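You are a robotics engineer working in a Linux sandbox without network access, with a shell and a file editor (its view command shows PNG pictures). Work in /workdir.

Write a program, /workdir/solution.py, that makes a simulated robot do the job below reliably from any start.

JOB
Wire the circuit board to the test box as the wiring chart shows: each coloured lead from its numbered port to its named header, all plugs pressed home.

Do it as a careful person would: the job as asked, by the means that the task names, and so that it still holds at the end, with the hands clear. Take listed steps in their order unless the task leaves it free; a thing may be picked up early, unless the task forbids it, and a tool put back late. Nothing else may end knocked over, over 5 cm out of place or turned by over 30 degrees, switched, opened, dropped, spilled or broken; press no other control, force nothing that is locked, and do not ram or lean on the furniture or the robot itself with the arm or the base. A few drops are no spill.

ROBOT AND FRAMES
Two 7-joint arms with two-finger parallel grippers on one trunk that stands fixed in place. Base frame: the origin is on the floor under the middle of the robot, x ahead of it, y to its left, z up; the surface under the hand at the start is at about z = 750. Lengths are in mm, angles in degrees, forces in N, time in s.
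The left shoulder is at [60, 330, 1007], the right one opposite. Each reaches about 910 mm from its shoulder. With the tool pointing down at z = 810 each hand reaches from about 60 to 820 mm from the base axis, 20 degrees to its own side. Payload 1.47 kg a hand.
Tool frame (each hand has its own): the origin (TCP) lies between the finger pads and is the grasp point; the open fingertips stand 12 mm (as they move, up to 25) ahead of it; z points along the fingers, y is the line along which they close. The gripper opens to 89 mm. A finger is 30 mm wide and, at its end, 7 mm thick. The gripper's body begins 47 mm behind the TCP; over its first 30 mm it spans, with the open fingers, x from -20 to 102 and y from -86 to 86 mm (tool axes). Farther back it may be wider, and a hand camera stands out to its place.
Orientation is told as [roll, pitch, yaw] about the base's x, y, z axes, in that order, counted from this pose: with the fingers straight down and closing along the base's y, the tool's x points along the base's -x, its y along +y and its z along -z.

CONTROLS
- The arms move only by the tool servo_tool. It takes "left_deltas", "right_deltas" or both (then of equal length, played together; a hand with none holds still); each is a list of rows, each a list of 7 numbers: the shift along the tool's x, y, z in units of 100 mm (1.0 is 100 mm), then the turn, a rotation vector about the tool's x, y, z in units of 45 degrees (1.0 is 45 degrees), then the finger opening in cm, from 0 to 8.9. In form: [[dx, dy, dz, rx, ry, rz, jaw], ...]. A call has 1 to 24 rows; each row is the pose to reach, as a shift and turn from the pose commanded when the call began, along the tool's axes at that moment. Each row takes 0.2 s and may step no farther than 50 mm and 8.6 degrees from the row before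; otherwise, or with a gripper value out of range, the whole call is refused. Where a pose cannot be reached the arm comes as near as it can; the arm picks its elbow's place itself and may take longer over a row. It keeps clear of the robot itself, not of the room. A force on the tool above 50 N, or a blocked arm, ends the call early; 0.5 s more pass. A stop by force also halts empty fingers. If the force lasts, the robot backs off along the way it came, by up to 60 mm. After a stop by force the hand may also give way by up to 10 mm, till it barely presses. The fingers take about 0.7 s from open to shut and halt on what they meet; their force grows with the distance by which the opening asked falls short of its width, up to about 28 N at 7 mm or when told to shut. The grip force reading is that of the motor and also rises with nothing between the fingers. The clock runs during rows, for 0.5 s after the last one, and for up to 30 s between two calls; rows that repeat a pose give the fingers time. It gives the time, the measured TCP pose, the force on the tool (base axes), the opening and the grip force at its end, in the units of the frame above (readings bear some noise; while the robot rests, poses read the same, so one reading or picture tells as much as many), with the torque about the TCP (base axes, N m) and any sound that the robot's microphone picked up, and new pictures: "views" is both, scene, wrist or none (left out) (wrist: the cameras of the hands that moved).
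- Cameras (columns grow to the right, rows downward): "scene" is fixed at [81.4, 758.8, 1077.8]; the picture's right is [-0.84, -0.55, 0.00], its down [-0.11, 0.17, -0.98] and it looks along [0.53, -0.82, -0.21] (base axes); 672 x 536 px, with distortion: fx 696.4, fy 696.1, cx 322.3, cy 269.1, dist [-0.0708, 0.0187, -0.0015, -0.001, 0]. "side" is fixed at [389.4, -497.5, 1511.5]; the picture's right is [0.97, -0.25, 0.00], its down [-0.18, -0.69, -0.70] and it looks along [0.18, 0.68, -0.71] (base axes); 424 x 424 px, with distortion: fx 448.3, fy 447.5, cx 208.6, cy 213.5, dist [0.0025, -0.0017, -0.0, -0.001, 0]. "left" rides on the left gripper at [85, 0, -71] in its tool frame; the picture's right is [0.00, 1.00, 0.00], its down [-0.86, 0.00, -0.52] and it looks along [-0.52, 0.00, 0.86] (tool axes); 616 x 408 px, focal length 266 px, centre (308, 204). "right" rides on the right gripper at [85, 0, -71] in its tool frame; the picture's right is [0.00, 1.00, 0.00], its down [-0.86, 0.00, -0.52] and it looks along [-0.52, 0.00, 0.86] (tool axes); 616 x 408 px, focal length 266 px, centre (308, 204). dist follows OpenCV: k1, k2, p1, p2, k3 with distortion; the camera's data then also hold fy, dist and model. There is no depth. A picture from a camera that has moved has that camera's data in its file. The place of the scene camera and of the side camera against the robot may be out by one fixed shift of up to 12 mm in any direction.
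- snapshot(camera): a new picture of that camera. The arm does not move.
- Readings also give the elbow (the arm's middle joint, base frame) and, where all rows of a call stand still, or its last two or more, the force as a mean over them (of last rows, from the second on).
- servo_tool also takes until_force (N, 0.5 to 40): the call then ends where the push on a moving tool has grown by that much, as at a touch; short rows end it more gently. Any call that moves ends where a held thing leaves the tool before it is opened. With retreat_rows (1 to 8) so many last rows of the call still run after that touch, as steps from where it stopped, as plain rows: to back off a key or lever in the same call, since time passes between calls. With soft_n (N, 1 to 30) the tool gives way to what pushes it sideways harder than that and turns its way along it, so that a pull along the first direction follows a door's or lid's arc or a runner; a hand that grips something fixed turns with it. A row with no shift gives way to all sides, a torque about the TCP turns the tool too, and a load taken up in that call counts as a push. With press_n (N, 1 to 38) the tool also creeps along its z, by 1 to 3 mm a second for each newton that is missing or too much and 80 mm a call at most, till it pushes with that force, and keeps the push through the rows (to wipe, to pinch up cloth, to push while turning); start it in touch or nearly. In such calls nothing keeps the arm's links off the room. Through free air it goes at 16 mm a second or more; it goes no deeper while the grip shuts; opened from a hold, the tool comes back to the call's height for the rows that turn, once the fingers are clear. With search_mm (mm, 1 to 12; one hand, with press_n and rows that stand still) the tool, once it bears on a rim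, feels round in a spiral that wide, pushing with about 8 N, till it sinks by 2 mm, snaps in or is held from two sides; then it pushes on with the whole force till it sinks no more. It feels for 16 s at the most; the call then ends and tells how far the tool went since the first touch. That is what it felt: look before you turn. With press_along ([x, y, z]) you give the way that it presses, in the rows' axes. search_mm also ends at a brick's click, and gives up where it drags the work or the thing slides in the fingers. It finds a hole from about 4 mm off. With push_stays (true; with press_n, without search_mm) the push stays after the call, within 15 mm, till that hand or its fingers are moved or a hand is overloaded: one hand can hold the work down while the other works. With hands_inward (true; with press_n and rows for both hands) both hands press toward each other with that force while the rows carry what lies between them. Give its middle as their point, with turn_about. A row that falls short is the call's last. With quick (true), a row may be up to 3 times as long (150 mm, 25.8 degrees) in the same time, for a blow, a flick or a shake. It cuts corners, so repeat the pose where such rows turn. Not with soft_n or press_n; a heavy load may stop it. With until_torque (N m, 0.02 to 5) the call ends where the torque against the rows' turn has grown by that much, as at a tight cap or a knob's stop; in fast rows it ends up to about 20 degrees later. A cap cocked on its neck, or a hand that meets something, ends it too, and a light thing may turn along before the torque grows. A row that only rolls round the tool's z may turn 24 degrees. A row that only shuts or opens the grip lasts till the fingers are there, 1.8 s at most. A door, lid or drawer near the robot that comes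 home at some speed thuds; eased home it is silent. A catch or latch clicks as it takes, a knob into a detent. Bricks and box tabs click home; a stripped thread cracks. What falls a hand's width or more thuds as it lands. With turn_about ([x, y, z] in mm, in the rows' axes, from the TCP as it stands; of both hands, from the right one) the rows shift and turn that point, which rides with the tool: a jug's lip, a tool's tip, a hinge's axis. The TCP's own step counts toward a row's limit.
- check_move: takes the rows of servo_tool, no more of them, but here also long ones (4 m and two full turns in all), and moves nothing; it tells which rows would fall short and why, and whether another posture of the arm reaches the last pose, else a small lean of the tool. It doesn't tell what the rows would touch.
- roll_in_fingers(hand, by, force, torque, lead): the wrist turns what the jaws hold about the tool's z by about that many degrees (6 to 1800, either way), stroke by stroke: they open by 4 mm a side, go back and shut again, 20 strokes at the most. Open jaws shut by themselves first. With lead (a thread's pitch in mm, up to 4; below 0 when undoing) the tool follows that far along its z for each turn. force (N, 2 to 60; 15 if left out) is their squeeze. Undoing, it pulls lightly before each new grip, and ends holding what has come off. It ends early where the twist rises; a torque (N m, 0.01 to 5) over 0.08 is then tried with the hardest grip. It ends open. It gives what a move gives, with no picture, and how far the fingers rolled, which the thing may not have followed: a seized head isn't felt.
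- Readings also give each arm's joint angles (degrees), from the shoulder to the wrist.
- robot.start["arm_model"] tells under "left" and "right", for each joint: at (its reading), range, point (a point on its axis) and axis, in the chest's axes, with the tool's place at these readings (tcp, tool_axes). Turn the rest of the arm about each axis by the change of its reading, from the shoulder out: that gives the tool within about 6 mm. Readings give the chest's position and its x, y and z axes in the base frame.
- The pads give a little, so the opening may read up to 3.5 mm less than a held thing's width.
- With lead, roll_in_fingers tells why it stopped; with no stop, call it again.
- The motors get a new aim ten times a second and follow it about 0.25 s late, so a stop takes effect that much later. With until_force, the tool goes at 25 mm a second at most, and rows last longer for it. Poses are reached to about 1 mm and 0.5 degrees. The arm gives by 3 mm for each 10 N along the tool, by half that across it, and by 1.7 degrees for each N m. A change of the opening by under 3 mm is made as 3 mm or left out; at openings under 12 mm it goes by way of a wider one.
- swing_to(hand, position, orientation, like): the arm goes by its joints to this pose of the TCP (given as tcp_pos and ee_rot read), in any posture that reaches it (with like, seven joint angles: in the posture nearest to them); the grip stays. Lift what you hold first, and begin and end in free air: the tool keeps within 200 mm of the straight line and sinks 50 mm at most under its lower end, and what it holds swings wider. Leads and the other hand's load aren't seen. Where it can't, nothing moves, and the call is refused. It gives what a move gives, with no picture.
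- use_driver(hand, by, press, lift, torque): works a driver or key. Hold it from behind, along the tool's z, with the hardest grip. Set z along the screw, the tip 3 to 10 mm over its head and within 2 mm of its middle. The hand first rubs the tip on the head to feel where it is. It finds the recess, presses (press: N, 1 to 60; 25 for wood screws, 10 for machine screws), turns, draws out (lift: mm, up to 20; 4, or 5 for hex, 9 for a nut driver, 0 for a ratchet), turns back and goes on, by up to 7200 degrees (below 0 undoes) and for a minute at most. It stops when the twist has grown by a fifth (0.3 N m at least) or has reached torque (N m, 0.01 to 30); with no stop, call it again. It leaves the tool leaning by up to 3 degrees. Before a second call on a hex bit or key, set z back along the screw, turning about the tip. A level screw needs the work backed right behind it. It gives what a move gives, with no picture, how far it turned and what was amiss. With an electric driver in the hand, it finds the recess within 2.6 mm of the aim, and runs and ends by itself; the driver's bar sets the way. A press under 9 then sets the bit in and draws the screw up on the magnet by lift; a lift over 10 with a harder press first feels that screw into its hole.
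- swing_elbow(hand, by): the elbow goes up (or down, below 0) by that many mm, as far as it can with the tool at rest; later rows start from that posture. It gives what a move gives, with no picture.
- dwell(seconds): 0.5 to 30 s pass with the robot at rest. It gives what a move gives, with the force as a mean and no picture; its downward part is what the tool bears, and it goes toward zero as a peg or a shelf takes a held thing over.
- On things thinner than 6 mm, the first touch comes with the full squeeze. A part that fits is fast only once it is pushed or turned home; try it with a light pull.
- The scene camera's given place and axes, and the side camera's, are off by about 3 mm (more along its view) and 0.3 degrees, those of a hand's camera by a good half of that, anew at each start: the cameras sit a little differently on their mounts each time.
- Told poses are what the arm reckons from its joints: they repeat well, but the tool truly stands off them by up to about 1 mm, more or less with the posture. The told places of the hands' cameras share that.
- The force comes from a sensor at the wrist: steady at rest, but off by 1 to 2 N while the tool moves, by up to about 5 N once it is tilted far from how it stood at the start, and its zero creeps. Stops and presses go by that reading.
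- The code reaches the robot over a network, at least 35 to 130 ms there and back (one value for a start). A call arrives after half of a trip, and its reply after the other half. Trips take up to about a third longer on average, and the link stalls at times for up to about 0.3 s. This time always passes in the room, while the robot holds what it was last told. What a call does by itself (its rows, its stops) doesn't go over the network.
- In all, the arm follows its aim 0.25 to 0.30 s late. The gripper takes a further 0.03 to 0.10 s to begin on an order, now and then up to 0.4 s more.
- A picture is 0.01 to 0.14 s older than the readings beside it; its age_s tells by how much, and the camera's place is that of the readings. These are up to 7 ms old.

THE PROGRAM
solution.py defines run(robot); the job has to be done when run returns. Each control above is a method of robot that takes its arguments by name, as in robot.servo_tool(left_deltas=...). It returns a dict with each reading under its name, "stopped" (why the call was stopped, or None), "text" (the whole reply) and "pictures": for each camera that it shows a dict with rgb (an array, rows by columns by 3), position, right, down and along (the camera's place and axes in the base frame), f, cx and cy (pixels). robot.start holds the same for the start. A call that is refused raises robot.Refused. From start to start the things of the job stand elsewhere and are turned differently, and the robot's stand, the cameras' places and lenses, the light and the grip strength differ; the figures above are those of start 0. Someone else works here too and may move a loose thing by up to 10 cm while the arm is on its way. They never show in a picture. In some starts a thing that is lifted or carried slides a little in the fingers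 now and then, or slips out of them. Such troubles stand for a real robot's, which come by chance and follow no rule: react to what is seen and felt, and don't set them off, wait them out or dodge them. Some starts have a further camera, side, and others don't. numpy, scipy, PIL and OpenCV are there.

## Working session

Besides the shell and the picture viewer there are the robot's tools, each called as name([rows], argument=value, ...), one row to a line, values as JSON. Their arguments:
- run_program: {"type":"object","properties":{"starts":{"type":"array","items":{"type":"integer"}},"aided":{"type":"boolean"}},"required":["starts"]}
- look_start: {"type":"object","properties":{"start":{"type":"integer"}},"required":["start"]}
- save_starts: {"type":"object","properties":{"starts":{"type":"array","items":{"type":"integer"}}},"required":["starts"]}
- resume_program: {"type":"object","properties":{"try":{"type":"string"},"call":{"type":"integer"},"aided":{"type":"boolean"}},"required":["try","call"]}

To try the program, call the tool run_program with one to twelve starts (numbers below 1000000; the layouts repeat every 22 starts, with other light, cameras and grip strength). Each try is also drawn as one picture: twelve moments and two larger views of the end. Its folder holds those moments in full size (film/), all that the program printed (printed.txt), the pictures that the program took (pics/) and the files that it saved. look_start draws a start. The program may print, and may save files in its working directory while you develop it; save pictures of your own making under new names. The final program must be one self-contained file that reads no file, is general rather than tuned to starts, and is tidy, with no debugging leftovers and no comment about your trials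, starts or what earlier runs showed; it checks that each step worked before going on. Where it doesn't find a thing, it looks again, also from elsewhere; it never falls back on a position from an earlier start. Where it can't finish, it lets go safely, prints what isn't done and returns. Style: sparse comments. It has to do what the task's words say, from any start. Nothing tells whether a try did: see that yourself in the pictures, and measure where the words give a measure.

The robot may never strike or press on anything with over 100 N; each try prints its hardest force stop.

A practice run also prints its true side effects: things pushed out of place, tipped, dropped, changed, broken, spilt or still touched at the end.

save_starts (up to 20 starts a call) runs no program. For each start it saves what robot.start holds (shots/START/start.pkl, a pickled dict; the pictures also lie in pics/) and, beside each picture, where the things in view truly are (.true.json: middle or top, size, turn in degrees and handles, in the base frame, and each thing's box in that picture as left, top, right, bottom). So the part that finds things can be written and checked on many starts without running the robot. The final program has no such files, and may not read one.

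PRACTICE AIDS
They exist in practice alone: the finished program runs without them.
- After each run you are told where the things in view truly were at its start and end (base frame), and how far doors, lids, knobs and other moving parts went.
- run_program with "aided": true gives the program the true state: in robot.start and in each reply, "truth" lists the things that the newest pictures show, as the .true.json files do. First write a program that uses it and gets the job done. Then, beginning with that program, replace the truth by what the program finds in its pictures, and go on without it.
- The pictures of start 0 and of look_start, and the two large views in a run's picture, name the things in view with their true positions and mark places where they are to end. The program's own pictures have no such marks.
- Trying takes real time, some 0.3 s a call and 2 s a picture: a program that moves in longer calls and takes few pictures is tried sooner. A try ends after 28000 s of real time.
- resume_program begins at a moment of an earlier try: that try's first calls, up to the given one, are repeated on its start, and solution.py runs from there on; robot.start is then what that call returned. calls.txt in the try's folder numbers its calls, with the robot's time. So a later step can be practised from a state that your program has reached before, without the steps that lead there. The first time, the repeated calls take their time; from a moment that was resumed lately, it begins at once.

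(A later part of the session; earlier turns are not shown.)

View /workdir/v/a.png

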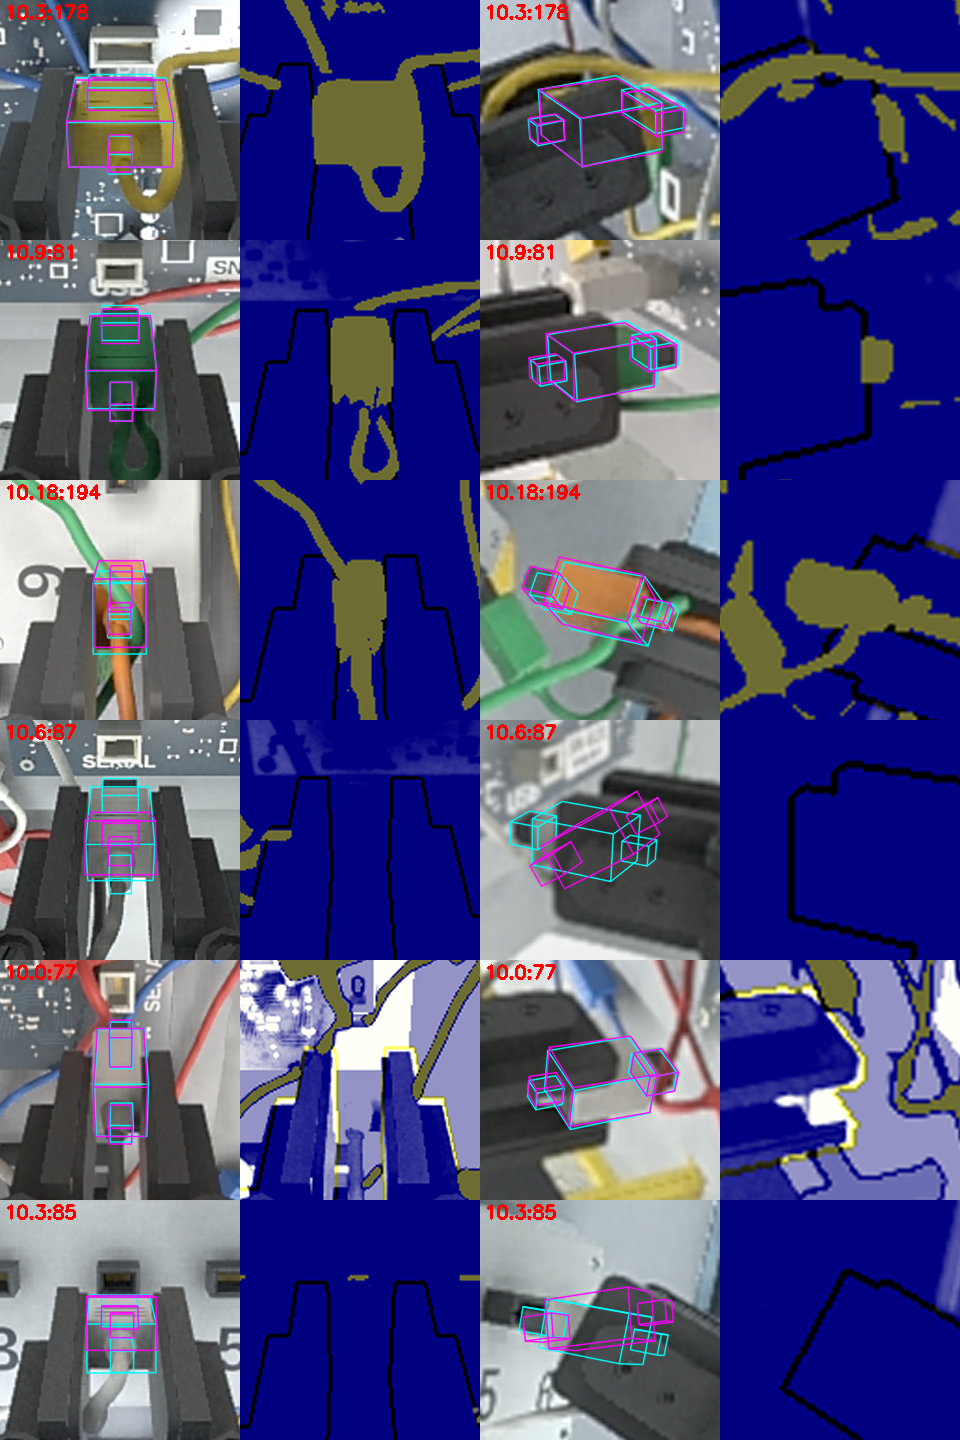

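```bash
cd /workdir && wc -l src/*.py *.py && cat src/a_core.py src/c_rig.py
```

```text
   176 src/a_core.py
   212 src/b_calib.py
   131 src/c_rig.py
   152 src/d_colour.py
   515 src/e_scene.py
   385 src/f_plan.py
   244 src/g_act.py
     8 build.py
    19 dev.py
    11 hv.py
    18 lg.py
   106 lib.py
    11 mont.py
  1893 solution.py
    44 spy.py
     8 t1.py
    10 t10.py
    10 t11.py
    24 t12.py
    30 t2.py
     6 t3.py
    23 t4.py
    22 t5.py
     5 t6.py
     4 t7.py
    12 t8.py
     5 t9.py
    33 x1.py
    51 x2.py
  4168 total
"""Wire the board to the test box: find each loose plug, pick it, hand it over if it lies flat, press it home."""
import copy
import functools
import itertools
import math
import time
from dataclasses import dataclass

import cv2
import numpy as np
from scipy import ndimage
from scipy.sparse import csgraph, csr_matrix
from scipy.spatial import cKDTree
from scipy.spatial.transform import Rotation

cv2.setNumThreads(1)

HANDS = ('left', 'right')
OTHER = {'left': 'right', 'right': 'left'}
SIDE = {'left': 1, 'right': -1}
EX, EY, UP = np.eye(3)
DOWN_POSE = np.diag([-1.0, 1.0, -1.0])
CAM_POS = np.array([85.0, 0.0, -71.0])
CAM_AXES = np.array([[0, -0.8562, -0.5167], [1, 0, 0], [0, -0.5167, 0.8562]])
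TABLE_Z = 750.0

# The wiring chart: port 1 to 6, in this order.
CHART = (('blue', 'FAN'), ('red', 'POWER'), ('green', 'USB'),
         ('white', 'SERIAL'), ('yellow', 'CPU'), ('orange', 'PANEL'))
COLOURS = tuple(colour for colour, _ in CHART)
WHITE = COLOURS.index('white')
WIDTH = (16.0, 24.0, 16.0, 16.0, 24.0, 16.0)

# A plug's own axes: x through its thickness, y along its width, z towards the nose; origin mid-body.
THICK, BODY, NOSE, RELIEF, CORD = 12.0, 11.0, 8.0, 7.0, 1.6

# The fixture's own frame: origin on the table under the board's middle, x towards the test box.
HEADERS = {'FAN': (12, 78, 0), 'POWER': (57, -45, 1), 'USB': (-56, -5, 1),
           'SERIAL': (-56, 55, 1), 'CPU': (57, 40, 1), 'PANEL': (-33, -75, 0)}
TABLE_EDGE, CHART_FOOT, CHART_LEAN = -142.0, 226.0, 0.45


@dataclass(eq=False)
class Socket:
    name: str
    colour: int
    mouth: np.ndarray
    wide: np.ndarray
    is_port: bool

    def box(self):
        half = np.where(self.wide[:2] > 0, WIDTH[self.colour] / 2 - 0.7, 5.3)
        return [*(self.mouth[:2] - half), self.mouth[2] - 11, *(self.mouth[:2] + half), self.mouth[2]]


PORTS = [Socket(f'port {c + 1}', c, np.array([164.0, 105 - 42 * c, 56]), EY, True) for c in range(6)]
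PINS = [Socket(name, c, np.array([*HEADERS[name][:2], 26.6]), np.eye(3)[HEADERS[name][2]], False)
        for c, (_, name) in enumerate(CHART)]
SOCKETS = PORTS + PINS


def fixture_parts():
    parts = [('plate', [-100, -185, 0, 200, 185, 8]), ('board', [-75, -95, 14, 75, 95, 15.6]),
             ('box', [111.5, -134, 8, 190.5, 134, 45.5]), ('sink', [-26, -35, 15.6, 20, 11, 33]),
             ('label', [-71, -70, 15.6, -56, -35, 15.7])]
    parts += [('port' if s.is_port else 'header', s.box()) for s in SOCKETS]
    for x, y in itertools.product((-48, -12, 28, 64, 104, 140), (155, -155)):
        half = 13.8 if x < 0 else 9.8
        parts.append(('holder', [x - 7.8, y - half, 8, x + 7.8, y + half, 21]))
    parts += [('can', [-26.3, 25.7, 15.6, -1.7, 32.3, 27]), ('can', [-12.3, -59.3, 15.6, 21.3, -52.7, 27])]
    return [kind for kind, _ in parts], np.array([box for _, box in parts], float).reshape(-1, 2, 3)


PART_KINDS, PART_BOXES = fixture_parts()
CORNERS = np.array(list(itertools.product((0, 1), repeat=3)))


def unit(v):
    v = np.asarray(v, float)
    return v / (np.linalg.norm(v, axis=-1, keepdims=True) + 1e-12)


def norm(v):
    return np.linalg.norm(v, axis=-1)


def spin(rotvec):
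    return Rotation.from_rotvec(rotvec).as_matrix()


def turn(axis, degrees):
    return spin(unit(axis) * math.radians(degrees))


def rotvec(R):
    return Rotation.from_matrix(R).as_rotvec()


def between(a, b):
    return np.degrees(np.arccos(np.clip((unit(a) * unit(b)).sum(-1), -1, 1)))


def swing(a, b):
    """The least rotation that takes direction a to direction b."""
    return spin(unit(np.cross(a, b)) * np.radians(between(a, b))[..., None])


def frame(y, z):
    z = unit(z)
    x = unit(np.cross(y, z))
    return np.stack(np.broadcast_arrays(x, np.cross(z, x), z), -1)


def skew(v):
    return np.cross(np.eye(3), np.asarray(v, float)[..., None, :])


def chain(a, b):
    """Pose b, given in the frame of pose a, in the frame that a is given in."""
    return a[0] + (a[1] @ b[0][..., None])[..., 0], a[1] @ b[1]


def inverse(pose):
    back = np.swapaxes(pose[1], -1, -2)
    return -(back @ pose[0][..., None])[..., 0], back


def carried(points, pose):
    return points @ np.swapaxes(pose[1], -1, -2) + pose[0][..., None, :]


def shifted(pose, offset):
    return pose[0] + pose[1] @ np.asarray(offset, float), pose[1]


def ramp(value):
    return np.clip(value, 0, 1)


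def corners(box):
    return np.take_along_axis(np.asarray(box, float), CORNERS, 0)


def tool_pose(yaw, pitch=0.0):
    return turn(UP, yaw) @ turn(EY, pitch) @ DOWN_POSE


def fingertip(opening):
    return math.sqrt(55 ** 2 - (opening / 2 - 8.935) ** 2) - 30.04


def gripper_boxes(opening):
    """Pads, backings, knuckles and links of both fingers, then body, cable box, camera, bracket and wrist."""
    tip, w = fingertip(opening), opening / 2
    finger = [(15, w, w + 7, tip - 38, tip), (8, w + 7, w + 13, tip - 45, tip - 10),
              (12, w + 1, w + 22, tip - 58, tip - 38), (12, 12, max(58, w + 42), -62, tip - 58)]
    boxes = [[-x, min(s * y0, s * y1), z0, x, max(s * y0, s * y1), z1]
             for x, y0, y1, z0, z1 in finger for s in (1, -1)]
    boxes += [[-30, -50, -150, 30, 50, -47], [-55, -17, -125, -30, 17, -80], [70, -16, -100, 106, 16, -60],
              [30, -8, -125, 75, 8, -85], [-45, -45, -260, 45, 45, -150]]
    return np.array(boxes, float).reshape(-1, 2, 3)


def box_distance(points, boxes):
    """Signed distance from each point to each box (last axis)."""
    gap = np.abs(points[..., None, :] - boxes.mean(1)) - (boxes[:, 1] - boxes[:, 0]) / 2
    return norm(np.maximum(gap, 0)) + np.minimum(gap.max(-1), 0)


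def sample(image, uv):
    shape = uv.shape[:-1]
    flat = uv.reshape(-1, 2).astype(np.float32)
    count = len(flat)
    flat = np.concatenate([flat, np.zeros((1024 - count % 1024, 2), np.float32)]).reshape(-1, 1024, 2)
    out = cv2.remap(image, flat, None, cv2.INTER_LINEAR, borderMode=cv2.BORDER_REPLICATE)
    return out.reshape(-1, *image.shape[2:])[:count].reshape(*shape, *image.shape[2:])
class Arm:
    """Batched kinematics of one arm in the base frame."""

    def __init__(self, model, chest):
        self.at = np.radians(model['at'])
        self.low, self.high = np.radians(model['range']).T
        self.points = np.array(model['point']) + chest
        self.joints = unit(model['axis'])
        self.tcp = np.array(model['tcp']) + chest
        self.tool = spin(rotvec(np.array(model['tool_axes']).T))
        self.cross = skew(self.joints)

    def forward(self, q):
        R, shift = np.tile(np.eye(3), (len(q), 1, 1)), np.zeros((len(q), 3))
        points, axes = np.empty((2, len(q), 7, 3))
        for j, K in enumerate(self.cross):
            points[:, j], axes[:, j] = R @ self.points[j] + shift, R @ self.joints[j]
            d = (q[:, j] - self.at[j])[:, None, None]
            R = R @ (np.eye(3) + np.sin(d) * K + (1 - np.cos(d)) * (K @ K))
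            shift = points[:, j] - R @ self.points[j]
        return R @ self.tcp + shift, R @ self.tool, points, axes

    def solve(self, q, p, R, rounds=14):
        """Joint angles near q for these poses, the last joint left unbounded, and how far they miss (mm)."""
        p, R = np.reshape(p, (-1, 3)), np.reshape(R, (-1, 3, 3))
        q = np.broadcast_to(q, (len(p), 7)).copy()
        for _ in range(rounds):
            tcp, tool, points, axes = self.forward(q)
            error = np.concatenate([(p - tcp) / 300, rotvec(R @ tool.transpose(0, 2, 1))], 1)
            J = np.concatenate([np.cross(axes, tcp[:, None] - points) / 300, axes], 2)
            step = (J @ np.linalg.solve(J.transpose(0, 2, 1) @ J + 2e-3 * np.eye(6), error[..., None]))[..., 0]
            q += step / np.maximum(1, np.abs(step).max(1, keepdims=True) / 0.5)
            q[:, :6] = np.clip(q[:, :6], self.low[:6], self.high[:6])
        return q, norm(error) * 300


def wrap(angle):
    return (angle + np.pi) % (2 * np.pi) - np.pi


class Rig:
    """The robot, spoken to in the fixture's frame."""

    def __init__(self, robot):
        self.robot = robot
        self.reading = robot.start
        chest = np.array(robot.start['chest position'])
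        self.arms = {hand: Arm(robot.start['arm_model'][hand], chest) for hand in HANDS}
        self.jaw = {hand: self.opening(hand) for hand in HANDS}
        self.calibration = Calibration()

    def pose(self, hand):
        return self.calibration.to_fixture(*told_pose(self.reading, hand))

    def opening(self, hand):
        return self.reading[hand + '_gripper_width']

    def force(self, hand):
        return np.array(self.reading[hand + '_ft_force']) @ self.calibration.axes()

    def angles(self, hand):
        return np.radians(self.reading[hand + '_joint angles'])

    def reach_cost(self, hand, p, R):
        """Zero for comfortable poses, infinite for those out of reach."""
        arm = self.arms[hand]
        p, R = self.calibration.to_base(np.reshape(p, (-1, 3)), np.reshape(R, (-1, 3, 3)))
        seed = np.tile(arm.at, (len(p), 1))
        twist = (swing(R[:, :, 2], arm.tool[:, 2]) @ R)[:, :, 0] @ arm.tool
        seed[:, 6] += np.arctan2(twist[:, 1], twist[:, 0]) * np.sign(arm.joints[6] @ arm.tool[:, 2])
        q, miss = arm.solve(seed, p, R)
        q[:, 6] = wrap(q[:, 6])
        room = np.degrees(np.minimum(q - arm.low, arm.high - q))
        stretch = norm(arm.forward(q)[2][:, 5] - arm.points[0])
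        cost = np.maximum(0, 1 - room.min(1) / 35) * 4 + np.maximum(0, stretch - 600) / 10
        return np.where((miss < 1) & (room.min(1) > 12) & (stretch < 640), cost, np.inf)

    def route(self, hand, stops, step=45.0, degrees=8.0):
        """Rows through the stops, rolling the way that the last joint allows."""
        p0, R0 = self.pose(hand)
        arm, q, path = self.arms[hand], self.angles(hand), []
        for p1, R1 in stops:
            lean = rotvec(swing(R0[:, 2], R1[:, 2]))
            short = rotvec((spin(lean) @ R0).T @ R1)[2]
            for roll in (short, short - math.copysign(2 * np.pi, short)):
                count = math.ceil(max(norm(p1 - p0) / step, np.degrees(np.hypot(norm(lean), roll)) / degrees, 1))
                leg = [(p0 + (p1 - p0) * t, spin(lean * t) @ R0 @ spin(UP * roll * t))
                       for t in np.linspace(0, 1, count + 1)[1:]]
                end = q
                for pose in leg[::-4][::-1]:
                    end = arm.solve(end, *self.calibration.to_base(*pose), rounds=4)[0][0]
                if abs(end[6]) < np.pi + 0.1:
                    break
            path += leg
            p0, R0, q = p1, R1, end
        return path

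    def rows(self, hand, path):
        p0, R0 = self.pose(hand)
        return [[*map(float, np.r_[(p - p0) @ R0 / 100, np.degrees(rotvec(R0.T @ R)) / 45]),
                 float(min(self.jaw[hand], 89) / 10)] for p, R in path]

    def play(self, paths, hold=0, look=False, **options):
        """Run the hands' paths together; gives why the arms stopped early, or None."""
        count = max(map(len, paths.values())) + hold
        paths = {hand: path + path[-1:] * (count - len(path)) for hand, path in paths.items()}
        for first in range(0, count, 24):
            deltas = {hand + '_deltas': self.rows(hand, path[first:first + 24]) for hand, path in paths.items()}
            if look and first + 24 >= count:
                options['views'] = 'wrist'
            self.reading = self.robot.servo_tool(**deltas, **options)
            if self.reading['stopped']:
                return self.reading['stopped']
            if first + 24 < count and any(norm(self.pose(hand)[0] - path[first + 23][0]) > 4
                                          for hand, path in paths.items()):
                return 'fell short'
        return None

    def move(self, hand, *stops, jaw=None, step=45.0, degrees=8.0, **options):
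        if jaw is not None:
            self.jaw[hand] = jaw
        return self.play({hand: self.route(hand, stops or [self.pose(hand)], step, degrees)}, **options)

    def view(self, hand):
        if hand not in self.reading['pictures']:
            return View(self.robot.snapshot(camera=hand)['pictures'][hand], hand, self.reading)
        return View(self.reading['pictures'][hand], hand, self.reading)


def camera_at(position, R):
    return np.array(position, float) - R @ CAM_POS, R
```

```bash
cd /workdir && cat src/f_plan.py
```

```text
TIP, PAD = 24.9, 15.0
HALF_TURN = np.diag([-1.0, -1.0, 1.0])
PAD_OUTLINE = np.array([[x, 0, TIP] for x in np.arange(-PAD, PAD + 1, 2)]
                       + [[x, 0, TIP - back] for x in (-PAD, PAD) for back in np.arange(2, 60, 2)])


class Grips:
    """Poses of the shut tool in a plug's frame, with the pad area on the body and the length left free at each end."""

    def __init__(self, colour, pos, axes):
        self.colour, self.pos, self.axes = colour, np.reshape(pos, (-1, 3)), np.reshape(axes, (-1, 3, 3))
        wide = np.abs(self.axes[:, 1, 1]) > 0.707
        self.width = np.where(wide, WIDTH[colour], THICK)
        side, half = np.where(wide[:, None], EX, EY), np.where(wide, THICK, WIDTH[colour])[:, None] / 2
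        u, v = (a.ravel() for a in np.meshgrid(np.linspace(-1, 1, 13)[1::2], np.linspace(-1, 1, 23)[1::2]))
        face = side[:, None] * (half * u)[..., None] + UP * BODY * v[:, None]
        local = (face - self.pos[:, None]) @ self.axes
        covered = ramp((PAD - np.abs(local[..., 0])) / 2 + 0.5) * ramp((TIP - local[..., 2]) / 2 + 0.5)
        self.area = covered.mean(1) * 4 * half[:, 0] * BODY
        outline = carried(PAD_OUTLINE, self.pose)
        near = np.abs((outline * side[:, None]).sum(-1)) < half + 8
        self.rear = np.where(near, outline[..., 2], 99).min(1) + BODY
        self.front = BODY - np.where(near, outline[..., 2], -99).max(1)

    @property
    def pose(self):
        return self.pos, self.axes

    def __len__(self):
        return len(self.pos)

    def __getitem__(self, index):
        part = copy.copy(self)
        index = np.atleast_1d(index)
        for name in ('pos', 'axes', 'width', 'area', 'rear', 'front'):
            setattr(part, name, getattr(self, name)[index])
        return part

    def both_ways(self):
        """Each grip twice, the second time with the camera on the other side."""
        part = self[np.repeat(np.arange(len(self)), 2)]
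        part.axes[1::2] = part.axes[1::2] @ HALF_TURN
        return part

    def single(self):
        return self.pos[0], self.axes[0]

    def angle(self):
        return between(self.axes[:, :, 2], UP)


@functools.cache
def grip_table(width, axis):
    """All useful grips that close along this axis of a plug, and the number of each one's direction."""
    y = np.eye(3)[axis]
    direction, shift, depth = (a.ravel() for a in np.meshgrid(np.arange(36), np.arange(-24, 25, 2),
                                                              np.arange(-6, 12.1, 1.5)))
    axes = spin(y * np.radians(direction * 10)[:, None]) @ frame(y, UP)
    pos = axes[:, :, 0] * shift[:, None] + axes[:, :, 2] * (depth - TIP)[:, None]
    grips = Grips(WIDTH.index(width), pos, axes)
    return grips[grips.area >= 45], direction[grips.area >= 45]


@functools.cache
def finger_cloud(width, opening):
    """The space that the fingertips sweep while they close."""
    ys = np.linspace(width / 2 + 1, opening / 2 + 7, 4)
    end = [[x, y, TIP] for x in np.linspace(-PAD, PAD, 7) for y in ys]
    sides = [[x, y, TIP - back] for x, y in itertools.product((-PAD, 0, PAD), ys[[0, -1]]) for back in (5, 10, 17, 26, 36)]
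    backing = [[x, ys[-1] + 6, TIP - back] for x in (-8, 8) for back in (10, 20, 32)]
    points = np.array(end + sides + backing)
    return np.concatenate([points, points * [1, -1, 1]])


@functools.cache
def hand_cloud(opening):
    points = np.concatenate([skin(box, 16) for box in gripper_boxes(opening)[4:]])
    return points[points[:, 2] > -200]


def finger_cost(terrain, pose, width, opening):
    room = terrain.room(carried(finger_cloud(width, opening), pose), (1, 2, 3))
    return np.where(room[:, 0] < 0.9, np.inf, (room[:, 1:] < 0.9) @ [1.0, 0.5] + ramp(1.8 - room[:, 0]) * 0.4)


def cords_within(cords, pose, opening):
    """How many cord points the hand behind the pads would have to push aside."""
    boxes = gripper_boxes(opening)[4:]
    boxes = np.array([[boxes[:4, 0].min(0), boxes[:4, 1].max(0)], *boxes[4:8]]) + [[-4], [4]]
    local = carried(cords[::2], inverse(pose))[..., None, :]
    return ((local > boxes[:, 0]) & (local < boxes[:, 1])).all(-1).any(-1).sum(-1) * 2


def hand_cost(terrain, cords, pose, opening):
    room = terrain.room(carried(hand_cloud(opening), pose), (4,))[:, 0]
    return np.where(room < 5, np.inf, ramp((20 - room) / 15) + np.sqrt(cords_within(cords, pose, opening)) * 0.15)


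def tangle_cost(cords, foreign, plug, pose, width, opening):
    """The cost of cords under the fingers, between pad and plug, or caught between the fingers."""
    local = carried(cords, inverse(pose))
    x, y, z = np.abs(local[..., 0]), np.abs(local[..., 1]), local[..., 2]
    swept = ramp((PAD + 2.8 - x) / 2) * ramp((TIP + 2.6 - z) / 2.5) * (z > -45)
    under = ramp((y - opening / 2 + 2.2) / 1.5) * ramp((opening / 2 + 9.5 - y) / 2)
    beside = ramp((y - width / 2 + 1.5) / 1.5) * ramp((opening / 2 + 0.5 - y) / 1.5)
    touching = ramp((12 - plug.distance(cords)) / 5)
    return (swept * (under * (0.15 + 0.25 * touching) + beside * (0.1 + 0.9 * touching)
                     + (y < width / 2) * foreign * 0.25)).sum(-1)


def least_of_each(cost, groups):
    order = np.argsort(cost)
    order = order[np.isfinite(cost[order])]
    return order[np.unique(groups[order], return_index=True)[1]]


@dataclass
class Seat:
    cost: float
    socket: Socket = None
    plug: Plug = None


@dataclass
class Pick:
    cost: float
    hand: str
    plug: Plug
    grip: Grips
    opening: float
    way: str

    @property
    def pose(self):
        return chain(self.plug.pose, self.grip.single())


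@dataclass
class Handover:
    cost: float
    grip: Grips
    plug: tuple
    entry: np.ndarray


class Planner:
    """Chooses grips, handovers and sockets for one scene."""
    TAKE_OPENING = 50

    def __init__(self, rig, scene, setbacks):
        self.rig, self.scene, self.setbacks = rig, scene, setbacks
        self.sites = {}

    def free_sockets(self, colour):
        taken = [plug.socket for plug in self.scene.lead(colour)]
        return [socket for socket in (PINS[colour], PORTS[colour]) if socket not in taken]

    def partner(self, plug):
        return next((other for other in self.scene.lead(plug.colour) if other is not plug), None)

    def anchor(self, plug):
        """Where the plug's cord leads."""
        other = self.partner(plug)
        return other.along(-BODY - RELIEF) if other else np.array([100.0, 0, 40])

    def site(self, socket, plug):
        """The terrain and cords round a socket once this plug is lifted, and the cost of what lies on it."""
        without = plug if norm(plug.pos - socket.mouth) < 170 else None
        if (socket, without) not in self.sites:
            terrain = self.scene.terrain(socket.mouth, without)
            cords, colours = self.scene.cords_near(socket.mouth, 220)
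            cords = cords[colours != socket.colour]
            target = seated_plug(socket)
            local = (cords - socket.mouth) @ target.axes
            over = (np.abs(local[:, :2]) < body_half(socket.colour)[:2] + 1.5).all(1) & (local[:, 2] < 2)
            cost = min(5, (over * np.where(local[:, 2] > -14, 1.0, 0.15)).sum() * 0.9)
            if terrain.at(carried(skin(plug_boxes(socket.colour)[0], 3), target.pose), 1).max() > socket.mouth[2] + 1:
                cost = np.inf
            self.sites[socket, without] = terrain, cords, cost + 1.5 * socket.is_port
        return self.sites[socket, without]

    def seats(self, hand, plug, grips, hang=None):
        """The best way to seat the plug from each grip; hang is the side (tool axes) where the cord leaves the hand."""
        best = [Seat(np.inf) for _ in range(len(grips))]
        own = ramp((125 - grips.area) / 45) ** 2 * 3 + (grips.angle() / 30) ** 2
        own[(grips.area < 70) | (grips.angle() > 62)] = np.inf
        for socket, side in itertools.product(self.free_sockets(plug.colour), (1, -1)):
            terrain, cords, cost = self.site(socket, plug)
            target = seated_plug(socket, side)
            p, R = chain(target.pose, grips.pose)
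            cost = cost + own
            for width in np.unique(grips.width):
                ok = np.isfinite(cost) & (grips.width == width)
                if ok.any():
                    cost[ok] += finger_cost(terrain, (p[ok], R[ok]), width, width + 7)
                    cost[ok] += hand_cost(terrain, cords, (p[ok], R[ok]), width + 7)
            ok = np.isfinite(cost)
            if ok.any():
                cost[ok] += np.maximum(*(self.rig.reach_cost(hand, p[ok] + UP * lift, R[ok]) for lift in (0, 70)))
            if hang is not None:
                onward = unit((self.anchor(plug) - socket.mouth) * [1, 1, 0])
                cost += 0.4 - 0.4 * (R @ np.broadcast_to(hang, p.shape)[..., None])[..., 0] @ onward
            best = [Seat(c, socket, target) if c < seat.cost else seat for c, seat in zip(cost, best)]
        return best

    def readiness(self, hand, plug):
        """The cost of seating this plug from the best grip that a handover can give."""
        axes = spin(EY * np.radians(np.arange(-30, 31, 10))[:, None])
        grips = Grips(plug.colour, -axes[:, :, 2] * TIP, axes)
        return min(seat.cost for seat in self.seats(hand, plug, grips, -EX))

    def grasps(self, plug):
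        """Per direction and kind, the grip that takes the plug best where it lies; with openings and costs."""
        terrain = self.scene.terrain(plug.pos, plug)
        cords, colours = self.scene.cords_near(plug.pos, 60)
        found = []
        for axis in (0, 1):
            grips, direction = grip_table(WIDTH[plug.colour], axis)
            p, R = chain(plug.pose, grips.pose)
            ends = carried(np.array([[x, y * grips.width[0] / 2, TIP] for x in (-PAD, 0, PAD) for y in (-1.5, 1.5)]), (p, R))
            ok = (between(R[:, :, 2], -UP) < 56) & (terrain.room(ends, (0,))[:, 0] > 0.9)
            if not ok.any():
                continue
            grips, direction, pose = grips[ok], direction[ok], (p[ok], R[ok])
            width = grips.width[0]
            openings = width + np.array([5, 8, 13])
            costs = np.array([finger_cost(terrain, pose, width, opening) + tight
                              + tangle_cost(cords, colours != plug.colour, plug, pose, width, opening)
                              for opening, tight in zip(openings, (1.2, 0.3, 0))])
            cost = costs.min(0) + (between(pose[1][:, :, 2], -UP) / 35) ** 2 + ramp((105 - grips.area) / 60) ** 2 * 2.5
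            kinds = (ramp((125 - grips.area) / 45) ** 2 * 3 + ramp(7 - grips.front), spare_cost(grips.rear),
                     spare_cost(grips.front + 2))
            chosen = np.unique(np.concatenate([least_of_each(cost + kind, direction) for kind in kinds]))
            found += [(grips[k], openings[costs[:, k].argmin()], cost[k]) for k in chosen]
        if not found:
            return None
        grips = Grips(plug.colour, [grip.pos for grip, _, _ in found], [grip.axes for grip, _, _ in found]).both_ways()
        openings, cost = np.repeat([row[1:] for row in found], 2, 0).T
        p, R = chain(plug.pose, grips.pose)
        cords = self.scene.cords_near(plug.pos, 220)[0]
        for opening in np.unique(openings):
            ok = openings == opening
            cost[ok] += hand_cost(terrain, cords, (p[ok], R[ok]), opening)
        ok = np.isfinite(cost)
        return (grips[ok], openings[ok], cost[ok]) if ok.any() else None

    def picks(self, plug):
        """Ways to pick this plug, each with the cost of getting it seated."""
        found = self.grasps(plug)
        if not found:
            return []
        grips, openings, cost = found
        p, R = chain(plug.pose, grips.pose)
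        cost = cost + ramp((plug.doubt - 0.75) * 5) * 2 + ramp((0.7 - plug.fit) * 4) * 2
        cost += self.setbacks.cost(plug, p, R)
        ready = {hand: self.readiness(hand, plug) for hand in HANDS}
        picks = []
        for hand in HANDS:
            reach = np.maximum(*(self.rig.reach_cost(hand, p - R[:, :, 2] * back, R) for back in (0, 70)))
            ways = {'direct': np.array([seat.cost for seat in self.seats(hand, plug, grips)]),
                    'pass': ready[OTHER[hand]] + 1.2 + spare_cost(grips.rear) + 1.5 * (grips.axes[:, 2, 0] < -0.3)
                    + (grips.width == THICK),
                    'pass twice': ready[hand] + 4.5 + spare_cost(grips.front + 2),
                    'shift': np.full(len(grips), 14.0)}
            for way, onward in ways.items():
                total = cost + reach + onward
                k = total.argmin()
                if np.isfinite(total[k]):
                    picks.append(Pick(total[k], hand, plug, grips[k], openings[k], way))
        return sorted(picks, key=lambda pick: pick.cost)

    def takes(self, held, to_seat):
        """Grips that the other hand can take beside the one held, with the offsets that it can come in from."""
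        giver = [carried(cloud, held.single()) for cloud in
                 (np.concatenate([skin(box, 3) for box in gripper_boxes(held.width[0])[:2]]), hand_cloud(held.width[0]))]
        pads = giver[0][norm(giver[0]) < 42]
        found = []
        for axis in (0, 1):
            grips, direction = grip_table(WIDTH[held.colour], axis)
            wanted = grips.angle() < 42 if to_seat else (grips.angle() > 85) & (grips.rear > 11)
            ok = wanted & (between(grips.axes[:, :, 2], held.axes[0, :, 2]) > 55) & (grips.area > 60)
            ok &= np.abs((grips.pos * grips.axes[:, :, 0]).sum(1)) < (9 if to_seat else 25)
            grips, direction = grips[ok], direction[ok]
            if not len(grips):
                continue
            swept = np.array([[[-PAD, grips.width[0] / 2, -40], [PAD, self.TAKE_OPENING / 2 + 7, TIP]]])
            local = carried(pads, inverse(grips.pose))
            local[..., 1] = np.abs(local[..., 1])
            gap = box_distance(local, swept)[..., 0].min(1)
            cost = np.where(gap < 1.2, np.inf, ramp(2.2 - gap) - grips.area / 60)
            cost += np.abs((grips.pos * grips.axes[:, :, 0]).sum(1)) / 30 if to_seat else spare_cost(grips.rear)
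            for k in least_of_each(cost, direction):
                for grip in (grips[k].both_ways()[way] for way in (0, 1)):
                    entries = [entry for entry in ([30, 0, -3], [-30, 0, -3], [0, 0, -30])
                               if self.passes(giver, grip.single(), np.array(entry))]
                    found += [(grip, np.array(entry, float)) for entry in entries]
        return found

    def passes(self, giver, pose, entry):
        boxes = gripper_boxes(self.TAKE_OPENING)
        for offset in (entry * 0, entry * 0.3, entry * 0.6, entry, entry - UP * 35):
            back = inverse(shifted(pose, offset))
            if box_distance(carried(giver[0][::3], back), boxes[:2]).min() < 0.5:
                return False
            if box_distance(carried(giver[1], back), boxes).min() < 8:
                return False
        return True

    def handover(self, hand, plug, held, to_seat):
        """Where and how the other hand takes the plug over."""
        taker = OTHER[hand]
        takes = self.takes(held, to_seat)
        if not takes:
            return None
        grips = Grips(plug.colour, [grip.pos for grip, _ in takes], [grip.axes for grip, _ in takes])
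        entries = np.array([entry for _, entry in takes])
        cost = (entries[:, 0] == 0) * 1.5 + (entries[:, 0] < 0) * 0.8
        goal = self.rig.pose(hand)[0]
        if to_seat:
            seats = self.seats(taker, plug, grips, -EX * np.sign(entries[:, :1]))
            cost += [seat.cost for seat in seats]
            goal = (seats[cost.argmin()].socket or PINS[plug.colour]).mouth
        else:
            cost += ramp((105 - grips.area) / 60) ** 2 * 2.5 + spare_cost(grips.rear)
        options = [self.meeting(hand, plug, held, grips[k], entries[k], goal, cost[k])
                   for k in np.argsort(cost)[:4] if cost[k] < cost.min() + 3]
        return min(filter(None, options), key=lambda option: option.cost, default=None)

    def meeting(self, hand, plug, held, grip, entry, goal, cost):
        """The plug's pose in the air that suits both arms and lets the cord hang clear of the taking fingers."""
        anchor, here = self.anchor(plug), self.rig.pose(hand)[0]
        places = lattice([[-150, -250, 150], [150, 250, 250]], 50)
        cords = np.concatenate([np.zeros((1, 3))] + [c for k, c in enumerate(self.scene.cords) if k != plug.colour])
        crowd = cKDTree(cords).query_ball_point(places, 75, return_length=True)
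        fixed = self.partner(plug) is not None and self.partner(plug).socket is not None
        stretch = norm(places - anchor)
        place_cost = ((norm(places - here) + norm(places - goal)) / 300 + np.sqrt(crowd) * 0.3
                      + np.maximum(stretch - 200, 0) / (20 if fixed else 80))
        place_cost[(stretch > 265) & fixed] = np.inf
        across = unit(grip.axes[0, :, 2] - held.axes[0, :, 2]) * SIDE[hand]
        local = frame(np.cross(across, held.axes[0, :, 2] + held.axes[0, :, 0] * 0.01), across)
        heading = -math.degrees(self.rig.calibration.state[15])
        turns = np.array([turn(UP, heading + yaw) @ turn(EX, tilt) @ turn(EY, roll) @ frame(EX, EY) @ local.T
                          for yaw in range(-75, 76, 15) for tilt in (-20, 0, 20) for roll in range(0, 360, 30)])
        tools = {hand: turns @ held.axes[0], OTHER[hand]: turns @ grip.axes[0]}
        tilts = np.array([between(R[:, :, 2], -UP) for R in tools.values()])
        turn_cost = np.where(tilts.max(0) > 100, np.inf, ((tilts / 60) ** 2).sum(0))
        turn_cost += ((turns @ across) @ self.rig.calibration.axes()[0]) ** 2
        turn_cost += norm(rotvec(tools[hand] @ self.rig.pose(hand)[1].T)) * 0.15
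        best = None
        for count, k in enumerate(np.argsort(place_cost)[:120]):
            if not np.isfinite(place_cost[k]) or (best and (count > 12 or cost + place_cost[k] + 1 > best.cost)):
                break
            hang = (0.7 * unit(anchor - places[k]) - UP) @ tools[OTHER[hand]]
            total = cost + place_cost[k] + turn_cost + 1.5 * (1 + unit(hang[:, :2]) @ unit(entry[:2]))
            some = np.argsort(total)[:40]
            total = total[some]
            for h, g in ((hand, held), (OTHER[hand], grip)):
                pose = chain((places[k], turns[some]), g.single())
                total += self.rig.reach_cost(h, *pose)
                total += np.where(GROUND.room(carried(hand_cloud(30), pose), (4,))[:, 0] < 40, np.inf, 0)
            if total.min() < (best.cost if best else np.inf):
                best = Handover(total.min(), grip, (places[k], turns[some[total.argmin()]]), entry)
        return best


def spare_cost(length):
    """The cost of leaving only this much of the body to the other hand."""
    return np.where(length < 10, np.inf, np.maximum(13.5 - length, 0) ** 2 * 0.25)


class Setbacks:
    """Picks that came to nothing, so that others are preferred."""

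    def __init__(self):
        self.picks = []

    def cost(self, plug, p, R):
        cost = np.zeros(len(p))
        for pick in self.picks:
            if pick.plug.colour == plug.colour:
                same = norm(pick.plug.pos - plug.pos) < 12
                alike = (norm(p - pick.pose[0]) < 9) & (np.abs(R[:, :, 1] @ pick.pose[1][:, 1]) > 0.9)
                cost += 0.5 + same * (1.5 + 2.5 * alike)
        return cost
```

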